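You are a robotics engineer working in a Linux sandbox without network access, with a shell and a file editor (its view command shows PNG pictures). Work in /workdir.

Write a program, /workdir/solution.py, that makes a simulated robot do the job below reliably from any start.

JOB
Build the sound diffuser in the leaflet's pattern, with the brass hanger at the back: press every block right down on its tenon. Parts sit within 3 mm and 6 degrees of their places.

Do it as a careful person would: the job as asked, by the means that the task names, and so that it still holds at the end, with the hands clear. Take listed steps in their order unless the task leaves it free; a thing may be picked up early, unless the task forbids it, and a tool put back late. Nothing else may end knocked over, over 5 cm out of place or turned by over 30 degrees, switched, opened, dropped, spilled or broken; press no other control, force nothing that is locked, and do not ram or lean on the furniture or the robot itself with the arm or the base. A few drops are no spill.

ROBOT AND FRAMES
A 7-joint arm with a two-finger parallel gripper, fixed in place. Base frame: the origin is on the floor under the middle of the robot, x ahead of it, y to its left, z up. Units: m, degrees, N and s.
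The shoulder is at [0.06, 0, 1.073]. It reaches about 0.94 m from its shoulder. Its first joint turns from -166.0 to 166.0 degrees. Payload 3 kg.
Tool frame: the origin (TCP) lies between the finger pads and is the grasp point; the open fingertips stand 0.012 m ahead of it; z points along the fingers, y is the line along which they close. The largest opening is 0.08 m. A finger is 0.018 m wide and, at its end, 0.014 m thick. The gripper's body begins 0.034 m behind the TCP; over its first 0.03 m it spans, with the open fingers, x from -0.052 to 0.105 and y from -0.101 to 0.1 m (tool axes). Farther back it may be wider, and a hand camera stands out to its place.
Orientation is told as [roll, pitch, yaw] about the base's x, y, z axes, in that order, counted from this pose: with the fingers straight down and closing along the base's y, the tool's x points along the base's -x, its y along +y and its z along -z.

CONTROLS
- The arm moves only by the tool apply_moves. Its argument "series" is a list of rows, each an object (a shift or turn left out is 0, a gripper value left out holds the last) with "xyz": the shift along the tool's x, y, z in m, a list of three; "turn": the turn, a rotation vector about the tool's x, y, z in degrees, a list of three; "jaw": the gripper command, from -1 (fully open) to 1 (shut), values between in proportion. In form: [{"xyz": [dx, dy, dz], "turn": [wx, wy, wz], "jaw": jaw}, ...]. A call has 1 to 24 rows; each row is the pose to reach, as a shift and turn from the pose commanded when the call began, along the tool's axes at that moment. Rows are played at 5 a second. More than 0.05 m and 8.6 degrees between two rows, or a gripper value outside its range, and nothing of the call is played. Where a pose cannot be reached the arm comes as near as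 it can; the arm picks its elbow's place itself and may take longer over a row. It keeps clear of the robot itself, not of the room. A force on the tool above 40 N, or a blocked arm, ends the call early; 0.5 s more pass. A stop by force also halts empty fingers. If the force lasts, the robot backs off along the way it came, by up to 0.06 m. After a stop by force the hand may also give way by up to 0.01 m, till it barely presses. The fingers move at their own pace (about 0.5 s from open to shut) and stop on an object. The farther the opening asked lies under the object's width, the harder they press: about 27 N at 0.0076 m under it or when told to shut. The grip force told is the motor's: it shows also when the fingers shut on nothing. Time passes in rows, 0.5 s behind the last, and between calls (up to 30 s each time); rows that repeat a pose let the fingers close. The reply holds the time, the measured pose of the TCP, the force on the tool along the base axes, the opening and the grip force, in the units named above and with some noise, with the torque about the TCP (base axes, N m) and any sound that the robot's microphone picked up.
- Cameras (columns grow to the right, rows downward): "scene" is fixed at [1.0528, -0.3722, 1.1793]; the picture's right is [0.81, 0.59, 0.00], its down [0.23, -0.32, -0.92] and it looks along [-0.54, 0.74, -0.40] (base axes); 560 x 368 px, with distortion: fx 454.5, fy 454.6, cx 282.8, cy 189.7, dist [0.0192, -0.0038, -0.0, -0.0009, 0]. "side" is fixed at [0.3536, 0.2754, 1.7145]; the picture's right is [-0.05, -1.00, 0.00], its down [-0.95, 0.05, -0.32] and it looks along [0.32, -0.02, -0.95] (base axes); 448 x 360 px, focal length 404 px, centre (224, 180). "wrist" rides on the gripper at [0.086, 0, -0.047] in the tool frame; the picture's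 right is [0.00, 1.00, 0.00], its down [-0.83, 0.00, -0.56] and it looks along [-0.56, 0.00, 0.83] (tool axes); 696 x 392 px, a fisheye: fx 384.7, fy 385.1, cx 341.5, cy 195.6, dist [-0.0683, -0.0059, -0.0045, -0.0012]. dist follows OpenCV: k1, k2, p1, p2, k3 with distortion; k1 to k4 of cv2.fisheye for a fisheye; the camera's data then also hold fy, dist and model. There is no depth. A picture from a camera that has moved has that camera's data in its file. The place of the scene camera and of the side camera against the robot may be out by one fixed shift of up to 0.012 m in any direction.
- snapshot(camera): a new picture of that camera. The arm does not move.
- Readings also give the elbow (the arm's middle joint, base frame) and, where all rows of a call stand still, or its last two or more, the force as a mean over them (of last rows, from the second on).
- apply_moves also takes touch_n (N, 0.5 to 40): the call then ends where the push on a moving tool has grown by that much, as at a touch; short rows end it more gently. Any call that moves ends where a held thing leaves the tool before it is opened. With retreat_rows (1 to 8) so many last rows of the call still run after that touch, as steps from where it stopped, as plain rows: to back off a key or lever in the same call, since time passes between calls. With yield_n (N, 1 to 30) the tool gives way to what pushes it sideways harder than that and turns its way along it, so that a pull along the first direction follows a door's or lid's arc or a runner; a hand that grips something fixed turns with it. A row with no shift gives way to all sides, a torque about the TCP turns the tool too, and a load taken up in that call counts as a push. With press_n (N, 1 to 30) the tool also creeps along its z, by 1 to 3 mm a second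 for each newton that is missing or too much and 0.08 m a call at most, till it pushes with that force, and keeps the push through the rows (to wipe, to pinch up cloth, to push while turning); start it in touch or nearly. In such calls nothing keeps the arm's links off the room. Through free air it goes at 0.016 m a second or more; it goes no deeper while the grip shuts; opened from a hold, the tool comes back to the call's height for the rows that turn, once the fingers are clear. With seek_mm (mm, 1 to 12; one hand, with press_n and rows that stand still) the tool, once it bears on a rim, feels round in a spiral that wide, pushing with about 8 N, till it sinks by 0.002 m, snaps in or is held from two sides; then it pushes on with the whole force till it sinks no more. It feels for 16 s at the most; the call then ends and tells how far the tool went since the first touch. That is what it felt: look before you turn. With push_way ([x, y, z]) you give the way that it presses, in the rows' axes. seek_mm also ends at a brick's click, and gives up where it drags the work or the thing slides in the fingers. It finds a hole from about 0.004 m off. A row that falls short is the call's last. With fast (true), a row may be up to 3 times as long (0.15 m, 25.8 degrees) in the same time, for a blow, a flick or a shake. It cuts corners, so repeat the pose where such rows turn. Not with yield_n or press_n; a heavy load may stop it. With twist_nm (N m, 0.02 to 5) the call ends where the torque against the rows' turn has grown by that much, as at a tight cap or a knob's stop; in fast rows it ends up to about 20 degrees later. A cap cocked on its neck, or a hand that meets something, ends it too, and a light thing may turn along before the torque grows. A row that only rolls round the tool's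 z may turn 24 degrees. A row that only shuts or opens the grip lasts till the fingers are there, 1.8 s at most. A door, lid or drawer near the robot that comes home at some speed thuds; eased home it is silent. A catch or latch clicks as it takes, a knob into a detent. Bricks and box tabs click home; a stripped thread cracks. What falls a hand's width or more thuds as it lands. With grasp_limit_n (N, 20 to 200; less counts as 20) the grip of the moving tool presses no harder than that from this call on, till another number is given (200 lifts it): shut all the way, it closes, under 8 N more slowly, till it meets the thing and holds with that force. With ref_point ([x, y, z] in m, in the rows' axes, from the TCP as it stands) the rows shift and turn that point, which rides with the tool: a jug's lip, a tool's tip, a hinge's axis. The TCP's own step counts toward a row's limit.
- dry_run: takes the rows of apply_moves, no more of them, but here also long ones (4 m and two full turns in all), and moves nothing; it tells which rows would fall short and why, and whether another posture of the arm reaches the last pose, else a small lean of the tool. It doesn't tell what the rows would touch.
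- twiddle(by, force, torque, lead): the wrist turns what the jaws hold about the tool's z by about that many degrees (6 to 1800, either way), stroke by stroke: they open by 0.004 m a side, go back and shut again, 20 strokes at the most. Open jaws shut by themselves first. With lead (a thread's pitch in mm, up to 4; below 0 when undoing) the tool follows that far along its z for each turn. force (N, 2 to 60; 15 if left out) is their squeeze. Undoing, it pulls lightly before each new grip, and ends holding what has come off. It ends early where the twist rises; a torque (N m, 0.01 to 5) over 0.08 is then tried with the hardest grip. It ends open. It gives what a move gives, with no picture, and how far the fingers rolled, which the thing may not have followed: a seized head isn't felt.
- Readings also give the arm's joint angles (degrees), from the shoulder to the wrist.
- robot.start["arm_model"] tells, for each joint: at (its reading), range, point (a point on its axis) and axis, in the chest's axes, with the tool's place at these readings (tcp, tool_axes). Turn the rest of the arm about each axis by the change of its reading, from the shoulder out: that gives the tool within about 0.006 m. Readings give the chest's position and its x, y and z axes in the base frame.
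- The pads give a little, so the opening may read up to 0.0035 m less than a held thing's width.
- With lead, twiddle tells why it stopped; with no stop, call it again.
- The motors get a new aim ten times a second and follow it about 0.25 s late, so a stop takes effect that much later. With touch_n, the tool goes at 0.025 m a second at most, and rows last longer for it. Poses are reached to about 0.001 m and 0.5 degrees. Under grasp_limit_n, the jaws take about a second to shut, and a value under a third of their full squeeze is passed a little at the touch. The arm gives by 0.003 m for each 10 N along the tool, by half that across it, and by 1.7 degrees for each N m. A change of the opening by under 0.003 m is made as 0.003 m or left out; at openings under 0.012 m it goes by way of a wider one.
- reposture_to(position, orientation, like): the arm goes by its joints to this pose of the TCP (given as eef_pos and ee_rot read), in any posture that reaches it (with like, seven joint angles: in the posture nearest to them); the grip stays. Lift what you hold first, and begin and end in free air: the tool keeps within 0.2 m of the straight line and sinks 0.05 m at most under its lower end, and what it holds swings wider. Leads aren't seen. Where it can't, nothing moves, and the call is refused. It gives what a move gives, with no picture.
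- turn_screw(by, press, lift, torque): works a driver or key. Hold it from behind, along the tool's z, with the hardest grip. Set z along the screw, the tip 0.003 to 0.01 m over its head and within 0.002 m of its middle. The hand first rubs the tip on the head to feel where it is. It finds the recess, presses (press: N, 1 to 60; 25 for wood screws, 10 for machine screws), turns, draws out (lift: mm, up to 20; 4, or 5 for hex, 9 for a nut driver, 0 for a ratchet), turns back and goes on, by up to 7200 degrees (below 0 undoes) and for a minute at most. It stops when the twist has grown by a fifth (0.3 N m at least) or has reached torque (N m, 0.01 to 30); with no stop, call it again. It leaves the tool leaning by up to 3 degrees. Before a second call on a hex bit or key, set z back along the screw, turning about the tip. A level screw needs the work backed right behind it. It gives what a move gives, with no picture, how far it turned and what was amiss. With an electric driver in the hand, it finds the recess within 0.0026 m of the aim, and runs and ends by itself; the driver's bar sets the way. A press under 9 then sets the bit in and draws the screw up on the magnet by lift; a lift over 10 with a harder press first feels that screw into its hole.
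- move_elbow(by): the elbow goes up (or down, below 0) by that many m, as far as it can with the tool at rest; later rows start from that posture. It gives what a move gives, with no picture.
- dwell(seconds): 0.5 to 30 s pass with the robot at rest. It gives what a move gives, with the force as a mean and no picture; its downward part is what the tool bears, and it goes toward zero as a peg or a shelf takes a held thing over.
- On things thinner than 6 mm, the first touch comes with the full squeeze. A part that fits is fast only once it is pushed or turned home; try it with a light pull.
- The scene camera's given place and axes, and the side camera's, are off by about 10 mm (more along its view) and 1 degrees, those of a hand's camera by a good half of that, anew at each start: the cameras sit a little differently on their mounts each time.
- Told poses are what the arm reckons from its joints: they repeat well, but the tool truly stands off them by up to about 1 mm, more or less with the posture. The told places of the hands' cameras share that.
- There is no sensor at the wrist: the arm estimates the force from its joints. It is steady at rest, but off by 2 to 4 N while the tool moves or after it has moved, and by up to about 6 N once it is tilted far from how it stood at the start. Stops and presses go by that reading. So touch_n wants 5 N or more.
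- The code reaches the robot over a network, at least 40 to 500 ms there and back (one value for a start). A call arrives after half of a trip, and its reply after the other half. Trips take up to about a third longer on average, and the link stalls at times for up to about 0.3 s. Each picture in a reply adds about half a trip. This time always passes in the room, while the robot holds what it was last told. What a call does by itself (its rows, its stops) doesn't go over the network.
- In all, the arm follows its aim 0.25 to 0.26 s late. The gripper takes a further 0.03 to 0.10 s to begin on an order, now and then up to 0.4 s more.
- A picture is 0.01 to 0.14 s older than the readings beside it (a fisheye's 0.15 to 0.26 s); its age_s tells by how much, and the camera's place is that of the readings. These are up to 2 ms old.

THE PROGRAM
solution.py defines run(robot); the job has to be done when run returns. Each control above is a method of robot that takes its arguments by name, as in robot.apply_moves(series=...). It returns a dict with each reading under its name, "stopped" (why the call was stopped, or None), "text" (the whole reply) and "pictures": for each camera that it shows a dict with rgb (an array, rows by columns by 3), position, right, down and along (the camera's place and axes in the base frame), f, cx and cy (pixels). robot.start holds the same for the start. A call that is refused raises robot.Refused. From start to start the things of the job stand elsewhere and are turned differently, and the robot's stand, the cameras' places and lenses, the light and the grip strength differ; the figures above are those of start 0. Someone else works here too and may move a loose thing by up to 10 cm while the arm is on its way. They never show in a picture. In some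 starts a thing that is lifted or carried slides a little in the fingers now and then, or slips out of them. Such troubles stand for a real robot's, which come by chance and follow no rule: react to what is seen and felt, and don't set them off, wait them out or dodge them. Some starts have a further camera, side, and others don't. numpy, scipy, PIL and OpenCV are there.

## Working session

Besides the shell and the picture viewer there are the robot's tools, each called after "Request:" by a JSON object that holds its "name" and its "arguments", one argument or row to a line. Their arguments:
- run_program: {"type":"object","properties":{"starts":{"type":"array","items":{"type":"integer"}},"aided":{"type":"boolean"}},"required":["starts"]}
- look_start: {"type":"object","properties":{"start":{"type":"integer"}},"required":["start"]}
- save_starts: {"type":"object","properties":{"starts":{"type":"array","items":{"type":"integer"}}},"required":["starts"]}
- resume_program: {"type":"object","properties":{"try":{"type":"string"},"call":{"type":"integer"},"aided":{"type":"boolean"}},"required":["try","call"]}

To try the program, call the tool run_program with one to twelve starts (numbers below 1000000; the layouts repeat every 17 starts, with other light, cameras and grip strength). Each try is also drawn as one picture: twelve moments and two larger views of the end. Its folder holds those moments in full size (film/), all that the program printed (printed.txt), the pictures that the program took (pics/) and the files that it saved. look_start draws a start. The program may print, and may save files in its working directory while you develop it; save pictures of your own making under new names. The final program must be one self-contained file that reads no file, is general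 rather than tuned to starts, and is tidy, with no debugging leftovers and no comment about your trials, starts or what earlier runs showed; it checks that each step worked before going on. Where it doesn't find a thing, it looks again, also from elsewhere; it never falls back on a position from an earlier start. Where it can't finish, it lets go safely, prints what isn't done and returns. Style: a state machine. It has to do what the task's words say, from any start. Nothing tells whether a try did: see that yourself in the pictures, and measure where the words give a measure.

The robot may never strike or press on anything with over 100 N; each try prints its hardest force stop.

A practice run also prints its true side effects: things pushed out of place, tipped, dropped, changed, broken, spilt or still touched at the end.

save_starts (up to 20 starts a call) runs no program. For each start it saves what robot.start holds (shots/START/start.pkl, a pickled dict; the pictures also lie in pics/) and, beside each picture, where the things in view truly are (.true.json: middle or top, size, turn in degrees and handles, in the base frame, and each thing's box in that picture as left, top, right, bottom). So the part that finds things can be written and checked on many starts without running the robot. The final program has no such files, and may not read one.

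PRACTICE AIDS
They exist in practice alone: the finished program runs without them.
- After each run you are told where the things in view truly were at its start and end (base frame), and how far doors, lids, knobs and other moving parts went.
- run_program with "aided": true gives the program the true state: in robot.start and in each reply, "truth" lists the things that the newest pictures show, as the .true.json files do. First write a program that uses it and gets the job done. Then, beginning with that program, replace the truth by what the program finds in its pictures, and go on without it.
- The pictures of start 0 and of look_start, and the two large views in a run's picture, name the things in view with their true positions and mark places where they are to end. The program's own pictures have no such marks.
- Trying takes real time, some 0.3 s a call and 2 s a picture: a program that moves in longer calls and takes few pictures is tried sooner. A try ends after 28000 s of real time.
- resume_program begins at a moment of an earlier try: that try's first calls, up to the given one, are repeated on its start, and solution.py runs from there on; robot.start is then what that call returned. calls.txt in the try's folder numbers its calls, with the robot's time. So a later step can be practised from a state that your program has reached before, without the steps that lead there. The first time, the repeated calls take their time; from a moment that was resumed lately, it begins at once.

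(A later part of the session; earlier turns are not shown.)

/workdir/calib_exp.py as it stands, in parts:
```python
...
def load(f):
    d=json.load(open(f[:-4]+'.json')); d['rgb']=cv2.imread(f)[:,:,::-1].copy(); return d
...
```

```bash
cd /workdir && ls && cat p0.py p1.py
```

```text
calib_exp.py
collect.py
exp.py
lib0.py
p0.py
p1.py
p2.py
p3.py
pics
pp.py
runs
sheet.py
shots
solution.py
start0
v
x0.npy
"""Builds the sound diffuser shown on the leaflet, using the hand camera alone.

The program finds the base, calibrates the camera on it, reads the pattern and surveys the blocks.
It then mounts them in the leaflet's order, short to tall. Blocks that are in the hand's way are
parked, and lying ones are stood up first. Units are metres, newtons and, for angles, degrees.
"""
import itertools
from dataclasses import dataclass, field, replace
from enum import Enum, auto

import cv2
import numpy as np
from scipy.optimize import least_squares
from scipy.spatial.transform import Rotation

# The kit. The colours stand in the order of the leaflet's steps.
HEIGHTS = {"black": 0.030, "teal": 0.055, "cream": 0.080, "orange": 0.105}
BLOCK_WIDTH = 0.045
MORTISE_WIDTH = 0.018
BASE_WIDTH, BASE_THICKNESS = 0.204, 0.018
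GRID, PITCH = 4, 0.048
TENON_WIDTH, TENON_HEIGHT = 0.016, 0.014
MAT_THICKNESS = 0.008
BENCH_HEIGHTS = np.arange(0.70, 0.84, 0.02)

# The hand, in the tool frame.
MAX_OPENING = 0.08
FINGERTIP = 0.012
CAMERA_PLACE = np.array([0.086, 0.0, -0.047])
CAMERA_SLANT = 34.2
FINGERS_DOWN = np.diag([-1.0, 1.0, -1.0])
UP = np.array([0.0, 0.0, 1.0])


# ---------------------------------------------------------------------------------------------
# Geometry
# ---------------------------------------------------------------------------------------------

def unit(vector):
    return vector / np.linalg.norm(vector, axis=-1, keepdims=True)


def turn(rotation_vector):
    """The matrix of a rotation vector given in degrees."""
    return cv2.Rodrigues(np.radians(np.asarray(rotation_vector, float)))[0]


def turn_between(axes_from, axes_to):
    """The rotation vector, in degrees about the base axes, that takes one frame to another."""
    return Rotation.from_matrix(axes_to @ axes_from.T).as_rotvec(degrees=True)


def swing(direction_from, direction_to):
    """The shortest rotation vector that takes one unit vector to another."""
    axis = np.cross(direction_from, direction_to)
    sine = np.linalg.norm(axis)
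    return axis * np.degrees(np.arctan2(sine, direction_from @ direction_to)) / max(sine, 1e-12)


def heading_of(vector):
    return np.degrees(np.arctan2(vector[1], vector[0]))


def towards(heading):
    return np.array([np.cos(np.radians(heading)), np.sin(np.radians(heading)), 0.0])


def wrap(angle, period=360.0):
    return (angle + period / 2) % period - period / 2


def lattice(*ranges):
    """All combinations of the given coordinates, one to a row."""
    return np.stack(np.meshgrid(*ranges, indexing="ij"), -1).reshape(-1, len(ranges))


@dataclass(eq=False)
class Pose:
    """A frame: its origin, and its axes as the columns of a matrix."""
    origin: np.ndarray
    axes: np.ndarray

    def to_world(self, points):
        return np.asarray(points) @ self.axes.T + self.origin

    def to_local(self, points):
        return (np.asarray(points) - self.origin) @ self.axes

    def __matmul__(self, other):
        return Pose(self.to_world(other.origin), self.axes @ other.axes)

    def inverse(self):
        return Pose(-self.origin @ self.axes, self.axes.T)

    def moved(self, shift=(0, 0, 0), rotation=(0, 0, 0)):
        """Shifted, and turned about its own origin, both in base axes."""
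        return replace(self, origin=self.origin + shift, axes=turn(rotation) @ self.axes)

    def raised(self, height):
        return self.moved(UP * height)


@dataclass(eq=False)
class Box(Pose):
    half: np.ndarray

    def placed(self, pose):
        return replace(self, origin=pose.origin, axes=pose.axes)

    def corners(self):
        return self.to_world(lattice((-1, 1), (-1, 1), (-1, 1)) * self.half)

    def rise(self):
        """Half of its extent along the vertical."""
        return np.abs(self.axes[2]) @ self.half

    def contains(self, points, margin=0.0):
        return (np.abs(self.to_local(points)) <= self.half + margin).all(-1)

    def entry(self, start, rays):
        """At which multiple of each ray from start it enters the box; inf where it misses."""
        start = self.to_local(start)
        rays = rays @ self.axes + 1e-12
        low, high = (-self.half - start) / rays, (self.half - start) / rays
        near, far = np.minimum(low, high).max(-1), np.maximum(low, high).min(-1)
        return np.where((near < far) & (far > 0), near, np.inf)


def box_between(low, high, frame=None):
    """The box with these opposite corners in a frame."""
    low, high = np.array(low, float), np.array(high, float)
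    box = Box((low + high) / 2, np.eye(3), np.abs(high - low) / 2)
    return box if frame is None else box.placed(frame @ box)


@dataclass(eq=False)
class Block(Box):
    """Its z axis runs from the mortise to the top, once ends_known says that this was seen."""
    colour: str
    ends_known: bool = False

    @classmethod
    def of(cls, colour, origin, axes):
        half = np.array([BLOCK_WIDTH, BLOCK_WIDTH, HEIGHTS[colour]]) / 2
        return cls(np.array(origin, float), axes, half, colour)

    def upright(self):
        return self.axes[2, 2] > 0.7

    def lean(self):
        """The rotation vector that would lay its lowest face level."""
        k = np.argmax(np.abs(self.axes[2]))
        return swing(self.axes[:, k] * np.sign(self.axes[2, k]), UP)


def tool_axes(heading, pitch=0.0):
    """The tool's axes with the camera facing along heading; pitch swings the fingers that way."""
    return turn(UP * heading) @ turn([0, pitch, 0]) @ FINGERS_DOWN


def finger_boxes(opening):
    """Both fingers, each as its pad and its slanted root, in the tool frame."""
    parts = [((-0.0095, 0.0, -0.012), (0.0095, 0.0145, FINGERTIP)),
             ((-0.0105, 0.004, -0.022), (0.0105, 0.021, -0.010)),
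             ((-0.0105, 0.008, -0.036), (0.0105, 0.027, -0.020))]
    return [box_between(*((np.array(part) + [0, opening / 2, 0]) * [1, side, 1]))
            for side in (-1, 1) for part in parts]


# ---------------------------------------------------------------------------------------------
# The arm
# ---------------------------------------------------------------------------------------------

class Chain:
    """The arm's kinematics, to tell beforehand what it reaches and where its wrist will be."""
    LIMIT_MARGIN = 5.0
    LEAST_ELBOW_BEND, LEAST_WRIST_BEND = 42.0, 12.0

    def __init__(self, start):
        model = start["arm_model"]
        chest = Pose(np.array(start["chest position"]), np.array(start["chest axes"]).T)
        self.zero = np.array(model["at"])
        self.points = chest.to_world(model["point"])
        self.axes = unit(np.array(model["axis"]) @ chest.axes.T)
        self.tool = chest @ Pose(np.array(model["tcp"]), np.array(model["tool_axes"]).T)
        self.shoulder = self.points[1]
        self.roll_middle = np.mean(model["range"][6])
        self.low, self.high = (np.array(model["range"]) + [self.LIMIT_MARGIN, -self.LIMIT_MARGIN]).T
        self.low[3], self.low[5] = self.LEAST_ELBOW_BEND, self.LEAST_WRIST_BEND

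    def forward(self, joints):
        """The tool's pose, and a point on and the direction of each joint's axis."""
        link = Pose(np.zeros(3), np.eye(3))
        points, axes = [], []
        for point, axis, angle in zip(self.points, self.axes, joints - self.zero):
            points.append(link.to_world(point))
            axes.append(link.axes @ axis)
            rotation = turn(axis * angle)
            link = link @ Pose(point - rotation @ point, rotation)
        return link @ self.tool, np.array(points), np.array(axes)

    def solve(self, pose, joints, elbow_up=False):
        """The joints nearest to the given ones that reach pose, or None."""
        for _ in range(25):
            tool, points, axes = self.forward(joints)
            error = np.r_[pose.origin - tool.origin, 0.3 * cv2.Rodrigues(pose.axes @ tool.axes.T)[0][:, 0]]
            jacobian = np.vstack([np.cross(axes, tool.origin - points).T, 0.3 * axes.T])
            if elbow_up:
                error = np.r_[error, -0.1 * np.radians(joints[2])]
                jacobian = np.vstack([jacobian, 0.1 * np.eye(7)[2]])
            if np.abs(error).max() < 3e-4:
                return joints if ((joints > self.low) & (joints < self.high)).all() else None
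            damped = jacobian @ jacobian.T + 2e-4 * np.eye(len(error))
            step = np.degrees(jacobian.T @ np.linalg.solve(damped, error))
            joints = joints + step * min(1.0, 25.0 / np.abs(step).max())
        return None

    def posture(self, pose):
        """The elbow-up joints for a pose, or None where it is out of easy reach."""
        bearing = self.bearing(pose.origin)
        return self.solve(pose, np.array([bearing, 25, 0, 105, 0, 55, bearing - self.split(pose)[0]]), True)

    def follow(self, poses, joints):
        """The joints after the tool has gone through the poses, or None where it can't."""
        for pose in poses:
            joints = self.solve(pose, joints)
            if joints is None:
                break
        return joints

    def bearing(self, point):
        return heading_of(point - self.shoulder)

    def distance(self, points):
        return np.linalg.norm((points - self.shoulder)[..., :2], axis=-1)

    def split(self, pose):
        """The tool's heading, unwrapped as the last joint must turn, and its lean off the vertical."""
        lean = swing(-UP, pose.axes[:, 2])
        middle = self.bearing(pose.origin) - self.roll_middle
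        heading = middle + wrap(heading_of(-(turn(-lean) @ pose.axes)[:, 0]) - middle)
        return heading, turn(-UP * heading) @ lean

    def between(self, start, end, step=0.04, step_angle=7.5):
        """Evenly spaced poses on the straight way from start to end, without start itself."""
        (heading0, lean0), (heading1, lean1) = self.split(start), self.split(end)
        angle = np.hypot(heading1 - heading0, np.linalg.norm(lean1 - lean0))
        count = int(np.ceil(max(np.linalg.norm(end.origin - start.origin) / step, angle / step_angle, 1)))
        return [Pose(start.origin + t * (end.origin - start.origin),
                     turn(UP * (heading0 + t * (heading1 - heading0))) @ turn(lean0 + t * (lean1 - lean0))
                     @ FINGERS_DOWN)
                for t in np.arange(1, count + 1) / count]


class Arm:
    """Sends moves, and keeps track of the commanded pose and the newest readings."""
    MAX_ROWS = 24

    def __init__(self, robot):
        self.robot = robot
        self.chain = Chain(robot.start)
        self.snaps = 0
        self._note(robot.start)
        self.aim = self.pose

    def _note(self, reply):
        rotation = Rotation.from_euler("xyz", reply["ee_rot"], degrees=True).as_matrix()
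        self.pose = Pose(np.array(reply["eef_pos"]), rotation @ FINGERS_DOWN)
        self.joints = np.array(reply["joint angles"])
        self.force = np.array(reply["force"])
        self.opening = reply["gripper_width"]
        self.stopped = reply["stopped"]
        self.snaps += any(line.startswith("heard") and "snap" in line for line in reply["text"].split("\n"))

    def miss(self, pose):
        """How far the tool stands off a pose, as a distance and an angle."""
        return (np.linalg.norm(pose.origin - self.pose.origin),
                np.linalg.norm(turn_between(self.pose.axes, pose.axes)))

    def play(self, poses, opening=None, **options):
        """Goes through the poses, one to a row. Tells whether it got through without a stop."""
        for first in range(0, len(poses), self.MAX_ROWS):
            part = poses[first:first + self.MAX_ROWS]
            rows = [{"xyz": self.aim.to_local(pose.origin).tolist(),
                     "turn": (turn_between(self.aim.axes, pose.axes) @ self.aim.axes).tolist()} for pose in part]
            if opening is not None:
                rows = [dict(row, jaw=float(np.clip(1 - 2 * opening / MAX_OPENING, -1, 1))) for row in rows]
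            self._note(self.robot.apply_moves(series=rows, **options))
            distance, angle = self.miss(part[-1])
            arrived = not self.stopped and distance < 0.004 and angle < 2.5
            self.aim = Pose(part[-1].origin, part[-1].axes) if arrived else self.pose
            if not arrived:
                return False
        return True

    def go(self, *waypoints, opening=None, step=0.04, **options):
        """Goes straight from waypoint to waypoint, coming to rest at each."""
        poses = []
        for start, end in zip((self.aim,) + waypoints, waypoints):
            poses += self.chain.between(start, end, step) + [end]
        return self.play(poses, opening, **options)

    def raise_elbow(self):
        if abs(self.joints[2]) > 15:
            self._note(self.robot.move_elbow(by=0.3))

    def picture(self):
        return self.robot.snapshot(camera="wrist")["pictures"]["wrist"]
```

```bash
cd /workdir && cat p2.py p3.py collect.py
```

```text
# ---------------------------------------------------------------------------------------------
# Pictures, and fitting boxes to them
# ---------------------------------------------------------------------------------------------

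@dataclass
class Camera:
    """What is learnt about the hand camera: its true place in its told frame, and its colour cast."""
    mount: Pose = field(default_factory=lambda: Pose(np.zeros(3), np.eye(3)))
    cast: np.ndarray = field(default_factory=lambda: np.zeros(3))


class View:
    """One picture of the hand camera."""
    WIDEST_RAY = np.radians(57)

    def __init__(self, picture, camera, tool, opening):
        self.camera = camera
        self.image = cv2.GaussianBlur(picture["rgb"].astype(np.float32), (0, 0), 0.7)
        self.size = np.array(self.image.shape[1::-1])
        self.told = Pose(np.array(picture["position"]),
                         np.array([picture["right"], picture["down"], picture["along"]]).T)
        self.focal = np.array([picture["f"], picture["fy"]])
        self.centre = np.array([picture["cx"], picture["cy"]])
        self.distortion = np.r_[picture["dist"][::-1], 1.0]
        self.tool = tool
        self.hand = [box.placed(tool @ box) for box in finger_boxes(opening)]

    @property
    def eye(self):
        return self.told @ self.camera.mount

    def project(self, points):
        local = self.eye.to_local(points)
        radius = np.hypot(local[..., 0], local[..., 1]) + 1e-12
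        angle = np.minimum(np.arctan2(radius, local[..., 2]), 1.3)
        scale = angle * np.polyval(self.distortion, angle ** 2) / radius
        return local[..., :2] * scale[..., None] * self.focal + self.centre

    def rays(self, pixels):
        """The unit directions in which these pixels look."""
        flat = (pixels - self.centre) / self.focal
        radius = np.linalg.norm(flat, axis=-1, keepdims=True) + 1e-12
        angles = np.linspace(0, 1.3, 400)
        angle = np.interp(radius, angles * np.polyval(self.distortion, angles ** 2), angles)
        return np.concatenate([flat / radius * np.sin(angle), np.cos(angle)], -1) @ self.eye.axes.T

    def sees(self, points, boxes=(), margin=0.0):
        """Which points lie in the picture and are hidden neither by the fingers nor by the boxes."""
        eye, pixels = self.eye, self.project(points)
        rays = points - eye.origin
        seen = ((pixels > 3) & (pixels < self.size - 4)).all(-1)
        seen &= unit(rays) @ eye.axes[:, 2] > np.cos(self.WIDEST_RAY)
        if seen.any():
            hiding = [(box, 0.002) for box in self.hand] + [(box, margin) for box in boxes]
            origins = np.array([box.origin for box, _ in hiding])
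            axes = np.array([box.axes for box, _ in hiding])
            halves = np.array([box.half + grown for box, grown in hiding])[:, None]
            start = (eye.origin - origins)[:, None] @ axes
            local = rays[seen] @ axes + 1e-12
            low, high = (-halves - start) / local, (halves - start) / local
            near, far = np.minimum(low, high).max(-1), np.maximum(low, high).min(-1)
            seen[seen] = ~((near < far) & (near > 0) & (near < 0.985)).any(0)
        return seen

    def sample(self, pixels, image=None):
        """The picture's values at pixels of any shape."""
        image = self.image if image is None else image
        flat = pixels.reshape(-1, 2).astype(np.float32)
        padded = np.pad(flat, ((0, 512 - len(flat) % 512), (0, 0))).reshape(-1, 512, 2)
        values = cv2.remap(image, padded, None, cv2.INTER_LINEAR, borderMode=cv2.BORDER_REPLICATE)
        return values.reshape((-1,) + image.shape[2:])[:len(flat)].reshape(pixels.shape[:-1] + image.shape[2:])

    def colours(self, points):
        return self.sample(self.project(points))


def tint(rgb):
    """Colours as redness, blueness and lightness, all on a log scale."""
    logs = np.log(rgb + 4.0)
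    return np.stack([logs[..., 0] - logs[..., 1], logs[..., 2] - logs[..., 1], logs.mean(-1)], -1)


class Edges:
    """Points on a model's edges in one view, each with the picture's contrast along a line across it."""
    STEP = 0.5

    def __init__(self, view, points, directions, reach):
        self.view, self.points = view, points
        self.pixels = view.project(points)
        along = unit(view.project(points + 1e-4 * directions) - self.pixels)
        self.normals = along[:, ::-1] * [-1, 1]
        count = int(np.ceil(reach / self.STEP))
        self.offsets = np.arange(-count, count + 1) * self.STEP
        across = np.arange(-count - 2, count + 3) * self.STEP
        lines = self.pixels[:, None] + self.normals[:, None] * across[:, None]
        profile = view.sample(lines[:, :, None] + along[:, None, None] * np.array([-2.0, 0, 2.0])[:, None]).mean(2)
        jump = profile[:, 4:] - profile[:, :-4]
        grey = jump.mean(-1, keepdims=True)
        self.slope = np.sqrt(grey[..., 0] ** 2 + 3 * ((jump - grey) ** 2).sum(-1))
        self.contrast = self.slope / ((profile[:, 4:] + profile[:, :-4]).mean(-1) / 2 + 25)

    def motion(self, pivot):
        """How each point moves across its edge, in pixels, per metre and degree of the model's motion."""
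        nudged = self.view.project(self.points[:, None] + 1e-5 * np.eye(3)) - self.pixels[:, None]
        shift = (nudged * self.normals[:, None]).sum(-1) / 1e-5
        return np.hstack([shift, np.radians(np.cross(self.points - pivot, shift))])

    def nearest(self, spread):
        """For each point the offset of the likeliest edge nearby, and that edge's contrast."""
        middle = self.slope[:, 1:-1]
        peaks = (middle >= self.slope[:, :-2]) & (middle > self.slope[:, 2:])
        merit = peaks * np.sqrt(self.contrast[:, 1:-1]) * np.exp(-0.5 * (self.offsets[1:-1] / spread) ** 2)
        rows, best = np.arange(len(merit)), merit.argmax(1) + 1
        before, at, after = (self.slope[rows, best + k] for k in (-1, 0, 1))
        between = np.clip(0.5 * (before - after) / np.minimum(before - 2 * at + after, -1e-6), -0.5, 0.5)
        return self.offsets[best] + between * self.STEP, self.contrast[rows, best] * (merit.max(1) > 0)


def clarity(contrast):
    """How surely a contrast is an edge, from 0 to 1."""
    return contrast ** 2 / (contrast ** 2 + 0.07 ** 2)


def box_edges(box, view, count, bevel=0.0):
    """Points on the box's edges that face the view, their directions, and which are on its outline."""
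    eye = box.to_local(view.eye.origin)
    spots = (np.arange(count) + 0.5) / count * 1.8 - 0.9
    points, directions, outline = [], [], []
    for a, b, c in ((0, 1, 2), (1, 2, 0), (2, 0, 1)):
        for side_b, side_c in itertools.product((-1, 1), repeat=2):
            facing = np.array([side_b * eye[b] - box.half[b], side_c * eye[c] - box.half[c]]) / np.linalg.norm(eye)
            if facing.max() > 0 and not 0 < facing.min() < 0.1:
                edge = np.empty((count, 3))
                edge[:, a] = spots * box.half[a]
                edge[:, b], edge[:, c] = side_b * (box.half[b] - bevel), side_c * (box.half[c] - bevel)
                points.append(edge)
                directions += [box.axes[:, a]] * count
                outline += [facing.min() <= 0] * count
    return box.to_world(np.vstack(points)), np.array(directions), np.array(outline)


def fit(model, edges_of, views, freedom, search=True):
    """Moves a model onto the pictures' edges.

    edges_of(model, view) gives the visible edge points, their directions and their weights.
    freedom is a matrix whose columns are the shifts and turns by which the model may be off.
    """
    def measure(reach):
        found = [(view,) + edges_of(model, view) for view in views]
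        found = [(Edges(view, points, directions, reach), weights)
                 for view, points, directions, weights in found if len(points)]
        if not found:
            return None
        return ([edges for edges, _ in found], np.concatenate([weights for _, weights in found]),
                np.vstack([edges.motion(model.origin) for edges, _ in found]) @ freedom)

    def shifted(amounts):
        change = freedom @ amounts
        return model.moved(change[:3], change[3:])

    total = np.zeros(freedom.shape[1])
    measured = measure(2.0) if search else None
    if measured:
        edges, weights, motion = measure(min(40.0, 3 + np.percentile(np.abs(measured[2]).sum(1), 80)))
        total = best_alignment(np.vstack([clarity(e.contrast) for e in edges]) * weights[:, None], motion)
        model = shifted(total)
    for spread in (2.0, 1.2, 0.8):
        measured = measure(2 * spread + 1)
        if not measured:
            break
        edges, weights, motion = measured
        offsets, contrast = np.hstack([e.nearest(spread) for e in edges])
        step = np.zeros_like(total)
        for _ in range(4):
            trust = weights * clarity(contrast) / (1 + ((offsets - motion @ step) / (0.6 * spread)) ** 2)
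            weighted = motion.T * trust
            step = np.linalg.solve(weighted @ motion + 4 * np.eye(len(total)), weighted @ offsets - total)
        total, model = total + step, shifted(step)
    return model


def best_alignment(merit, motion):
    """The motion, each part between -1 and 1, that brings the most points onto edges."""
    generator = np.random.default_rng(0)
    rows, middle = np.arange(len(merit)), merit.shape[1] // 2
    leaders = np.zeros((1, motion.shape[1]))
    for span, blur, keep in ((1.0, 0.12, 8), (0.3, 0.06, 4), (0.12, 0.03, 1)):
        soft = cv2.GaussianBlur(merit.astype(np.float32), (0, 1), max(1.0, blur * middle))
        soft[:, [0, -1]] = 0
        tries = np.repeat(leaders, 1200 // len(leaders), 0)
        tries = np.vstack([leaders, tries + generator.uniform(-span, span, tries.shape)])
        columns = np.clip(np.rint(tries @ motion.T / Edges.STEP).astype(int) + middle, 0, 2 * middle)
        leaders = tries[np.argsort(-soft[rows, columns].sum(1))[:keep]]
    return leaders[0]


def support(model, edges_of, views):
    """The share of a model's visible edge points that lie on an edge, and how many are visible."""
    met = total = 0.0
    for view in views:
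        points, directions, weights = edges_of(model, view)
        if len(points):
            offsets, contrast = Edges(view, points, directions, 3.0).nearest(1.5)
            met += weights @ (clarity(contrast) * np.exp(-(offsets / 1.7) ** 4))
            total += weights.sum()
    return met / max(total, 1e-6), total


def freedom_of(x=0.0, y=0.0, z=0.0, roll=0.0, pitch=0.0, yaw=0.0, axes=np.eye(3)):
    """The freedom matrix for shifts along and turns about some axes."""
    amounts = np.array([x, y, z, roll, pitch, yaw])
    return (np.kron(np.eye(2), axes) * amounts)[:, amounts > 0]


def plan_points(frame, us, vs, height=0.0):
    """A level grid of points in a frame, with rows along v and columns along u."""
    return frame.to_world(np.stack(np.broadcast_arrays(us[None], vs[:, None], height), -1))


def turned_kernel(shape, heading, cell):
    """A filter that averages over a turned shape; shape(u, v) tells its weight at a place."""
    span = np.arange(-int(shape.reach / cell) - 1, int(shape.reach / cell) + 2) * cell
    c, s = towards(heading)[:2]
    weights = shape(c * span[None] + s * span[:, None], c * span[:, None] - s * span[None])
    return (weights / weights.sum()).astype(np.float32)


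# ---------------------------------------------------------------------------------------------
# The base. Its frame lies in the middle of its top: u to the right, v towards the hanger.
# ---------------------------------------------------------------------------------------------

def base_box(base):
    return box_between((-BASE_WIDTH / 2, -BASE_WIDTH / 2, -BASE_THICKNESS), (BASE_WIDTH / 2, BASE_WIDTH / 2, 0), base)


def cell_pose(base, cell):
    """The foot of a tenon. Rows count from the hanger, columns from the left."""
    row, column = np.array(cell) - (GRID - 1) / 2
    return base @ Pose(np.array([column * PITCH, -row * PITCH, 0.0]), np.eye(3))


def rim_edges(base, view, boxes=()):
    """The base's top edges where they stand clear against the mat, or its own side."""
    eye = base.to_local(view.eye.origin)
    spots = np.linspace(-0.96, 0.96, 25) * BASE_WIDTH / 2
    points, directions, weights = [], [], []
    for heading in (0, 90, 180, 270):
        out, along = towards(heading), towards(heading + 90)
        facing = (eye @ out - BASE_WIDTH / 2) / eye[2]
        if not 0 < facing < 0.2:
            points.append(out * BASE_WIDTH / 2 + spots[:, None] * along)
            directions += [base.axes @ along] * len(spots)
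            weights += [1.0 if facing <= 0 else 0.25] * len(spots)
    points = base.to_world(np.vstack(points))
    seen = view.sees(points, boxes, 0.002)
    return points[seen], np.array(directions)[seen], np.array(weights)[seen]


def spot_base(view):
    """Looks for a wooden square on green with a brass tab at one side. Gives its frame or None."""
    cell = 0.004
    span = np.arange(-0.5, 0.5, cell)
    offsets = np.arange(-34, 35) * cell
    eye = view.eye
    best_score, best = 0.0, None
    for height in BENCH_HEIGHTS:
        aim = eye.origin + eye.axes[:, 2] * (height - eye.origin[2]) / eye.axes[2, 2]
        points = plan_points(Pose(aim, np.eye(3)), span, span)
        seen, redness = view.sees(points), tint(view.colours(points))[..., 0]
        wood, green = np.float32(seen & (redness > 0.04)), np.float32(seen & (redness < -0.04))
        for heading in range(0, 90, 5):
            c, s = towards(heading)[:2]
            ring = np.maximum(np.abs(c * offsets + s * offsets[:, None]), np.abs(c * offsets[:, None] - s * offsets))
            ring -= BASE_WIDTH / 2
            inside, outside = np.float32(ring < 0) * (1 + 4 * (ring > -0.012)), np.float32((ring > 0.002) & (ring < 0.018))
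            score = cv2.filter2D(wood, -1, inside / inside.sum()) * cv2.filter2D(green, -1, outside / outside.sum())
            if score.max() > best_score:
                best_score = score.max()
                best = Pose(points.reshape(-1, 3)[score.argmax()], turn(UP * heading))
    if best_score < 0.4:
        return None
    base = fit(best, rim_edges, [view], freedom_of(0.008, 0.008, 0.015, yaw=4))
    if support(base, rim_edges, [view])[0] < 0.55:
        return None
    sides = [base.moved(rotation=UP * heading) for heading in (0, 90, 180, 270)]
    tab = lattice((-0.014, -0.009, 0.009, 0.014), BASE_WIDTH / 2 + np.array([0.010, 0.014, 0.018]), [-0.014])
    yellowness = [-np.percentile(tint(view.colours(side.to_world(tab)))[:, 1], 30) for side in sides]
    order = np.argsort(yellowness)
    return sides[order[-1]] if yellowness[order[-1]] - yellowness[order[-2]] > 0.2 else None


def calibrate(camera, base, views, models=()):
    """Finds the camera's true place on the hand together with the base's pose.

    models are further (edges_of, model) pairs whose edges help; they may shift and turn on the table.
    Gives the base and the typical miss in pixels.
    """
    first = base

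    def unpack(x):
        camera.mount = Pose(x[:3] / 1000, turn(x[3:6]))
        return first.moved(x[6:9] / 1000, UP * x[9])

    x = np.r_[camera.mount.origin * 1000, turn_between(np.eye(3), camera.mount.axes), np.zeros(4)]
    settled = [fit(base, rim_edges, [view], freedom_of(0.012, 0.012, 0.012, yaw=3)) for view in views]
    for spread in (1.5, 1.5, 1.0):
        matches = []
        for view, seen_as in zip(views, settled):
            points, directions, weights = rim_edges(seen_as, view)
            if len(points) >= 25 and support(seen_as, rim_edges, [view])[0] > 0.5:
                edges = Edges(view, points, directions, 4.0)
                offsets, contrast = edges.nearest(spread)
                matches.append((view, seen_as.to_local(points), edges.pixels + edges.normals * offsets[:, None],
                                edges.normals * np.sqrt(weights * clarity(contrast))[:, None]))
        if len(matches) < 3:
            return first, np.inf

        def misses(x):
            frame = unpack(x)
            found = [((view.project(frame.to_world(points)) - pixels) * normals).sum(1)
                     for view, points, pixels, normals in matches]
            return np.concatenate(found + [x[:3] / 10, x[3:6]])

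        result = least_squares(misses, x, loss="soft_l1", f_scale=0.4)
        x = result.x
        settled = [unpack(x)] * len(views)
    return settled[0], np.percentile(np.abs(result.fun), 70)

import pickle,time
def view_pose(chain,target,heading,slant,distance):
    for d_slant,d_dist,d_head in sorted(itertools.product((0,8,16,-8,-16),(0,-.04,.04),(0,15,-15,30,-30)),key=lambda o:abs(o[0])/8+abs(o[1])/.04+abs(o[2])/15):
        s=slant+d_slant; h=heading+d_head
        axes=tool_axes(h,CAMERA_SLANT-7-s)
        sight=towards(h)*np.sin(np.radians(s))-UP*np.cos(np.radians(s))
        pose=Pose(target-sight*(distance+d_dist)-axes@CAMERA_PLACE,axes)
        if pose.origin[2]>target[2]+.16 and chain.posture(pose) is not None: return pose
def run(robot):
    t0=time.time()
    arm=Arm(robot); cam=Camera(); rec=[]; views=[]
    def look(pose):
        ok=arm.go(pose,pose)
        pic=arm.picture(); rec.append((pic,arm.pose.origin,arm.pose.axes,arm.opening))
        print(ok,arm.pose.origin,arm.joints,arm.chain.posture(pose).round(0),arm.stopped)
        views.append(View(pic,cam,arm.pose,arm.opening)); return views[-1]
    s=robot.start['pictures']['scene']; hint=s['position']+s['along']*(.76-s['position'][2])/s['along'][2]
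    for d in (0,-35,35):
        b=arm.chain.bearing(hint)+d
        v=look(Pose(arm.chain.shoulder+towards(b)*.5+UP*.0,tool_axes(b,8)))
        base=spot_base(v)
        if base: break
    print('base',base.origin,heading_of(base.axes[:,0]))
    H=heading_of(base.axes[:,1])
    for u,v,h,sl,d in [(0,0,-75,22,.27),(.24,0,-60,25,.30),(.24,0,0,12,.30),(.24,0,75,25,.3),(0,0,110,10,.27),(0,0,0,40,.3),(0,.2,0,48,.36),(0,0,0,8,.25),(-.24,0,-70,22,.3),(-.24,0,0,12,.3),(-.24,0,70,25,.3)]:
        p=view_pose(arm.chain,base.to_world([u,v,0]),H+h,sl,d)
        if p is None: print('no pose',u,v,h); continue
        look(p)
    base,miss=calibrate(cam,base,views)
    print('base',base.origin,heading_of(base.axes[:,0]),miss,cam.mount.origin*1000,turn_between(np.eye(3),cam.mount.axes),time.time()-t0)
    pickle.dump(dict(rec=rec,start={k:v for k,v in robot.start.items() if k!='pictures'},base=(base.origin,base.axes)),open('survey.pkl','wb'))
```

```bash
cd /workdir && ls runs/006_start3 runs/006_start3/pics | head -50; cat sheet.py; python3 sheet.py v/s3.png 3 0.8 runs/006_start3/pics/*wrist.png; python3 - <<'E'
import json
d=json.load(open('shots/3/pics/000_scene.true.json'))
print(type(d)); print(json.dumps(d if isinstance(d,dict) else d[:2])[:900])
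E
```

```text
runs/006_start3:
calls.txt
film
film.png
pics
printed.txt
solution.py
survey.pkl

runs/006_start3/pics:
000_scene.json
000_scene.png
000_side.json
000_side.png
000_wrist.json
000_wrist.png
002_wrist.json
002_wrist.png
005_wrist.json
005_wrist.png
007_wrist.json
007_wrist.png
010_wrist.json
010_wrist.png
012_wrist.json
012_wrist.png
015_wrist.json
015_wrist.png
018_wrist.json
018_wrist.png
020_wrist.json
020_wrist.png
023_wrist.json
023_wrist.png
025_wrist.json
025_wrist.png
028_wrist.json
028_wrist.png
030_wrist.json
030_wrist.png
import cv2,numpy as np,sys
def sheet(files,out,cols,scale=1):
    ims=[cv2.imread(f) for f in files]
    h=max(i.shape[0] for i in ims);w=max(i.shape[1] for i in ims)
    rows=(len(ims)+cols-1)//cols
    S=np.zeros((rows*h,cols*w,3),np.uint8)
    for k,i in enumerate(ims):
        cv2.putText(i,files[k][-28:],(3,12),0,.4,(0,255,255),1)
        S[k//cols*h:k//cols*h+i.shape[0],k%cols*w:k%cols*w+i.shape[1]]=i
    if scale!=1:S=cv2.resize(S,None,fx=scale,fy=scale,interpolation=cv2.INTER_AREA if scale<1 else cv2.INTER_CUBIC)
    cv2.imwrite(out,S)
if __name__=='__main__':
    sheet(sys.argv[4:],sys.argv[1],int(sys.argv[2]),float(sys.argv[3]))
<class 'dict'>
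{"time_s": 0.0, "things": [{"name": "orange block", "centre": [0.538, 0.487, 0.8], "size": [0.045, 0.045, 0.105], "yaw": -49.0, "tilt": 0, "foot_top_z": [0.748, 0.853], "box": [268, 132, 292, 179]}, {"name": "teal block", "centre": [0.827, 0.086, 0.775], "size": [0.045, 0.045, 0.055], "yaw": -44.0, "tilt": 0, "foot_top_z": [0.748, 0.803], "box": [333, 252, 376, 305]}, {"name": "cream block", "centre": [0.48, 0.319, 0.788], "size": [0.045, 0.045, 0.08], "yaw": -48.0, "tilt": 0, "foot_top_z": [0.748, 0.828], "box": [213, 159, 239, 202]}, {"name": "black block", "centre": [0.771, 0.141, 0.763], "size": [0.045, 0.045, 0.03], "yaw": -43.0, "tilt": 0, "foot_top_z": [0.748, 0.778], "box": [325, 242, 348, 275]}, {"name": "black block", "centre": [0.815, -0.032, 0.763], "size": [0.045, 0.045, 0.03], "yaw": 87.0, "tilt": 0, "foot_top_z": [0.748, 0.778], "box": [301, 309, 345, 358]}, {"name": "crea
```

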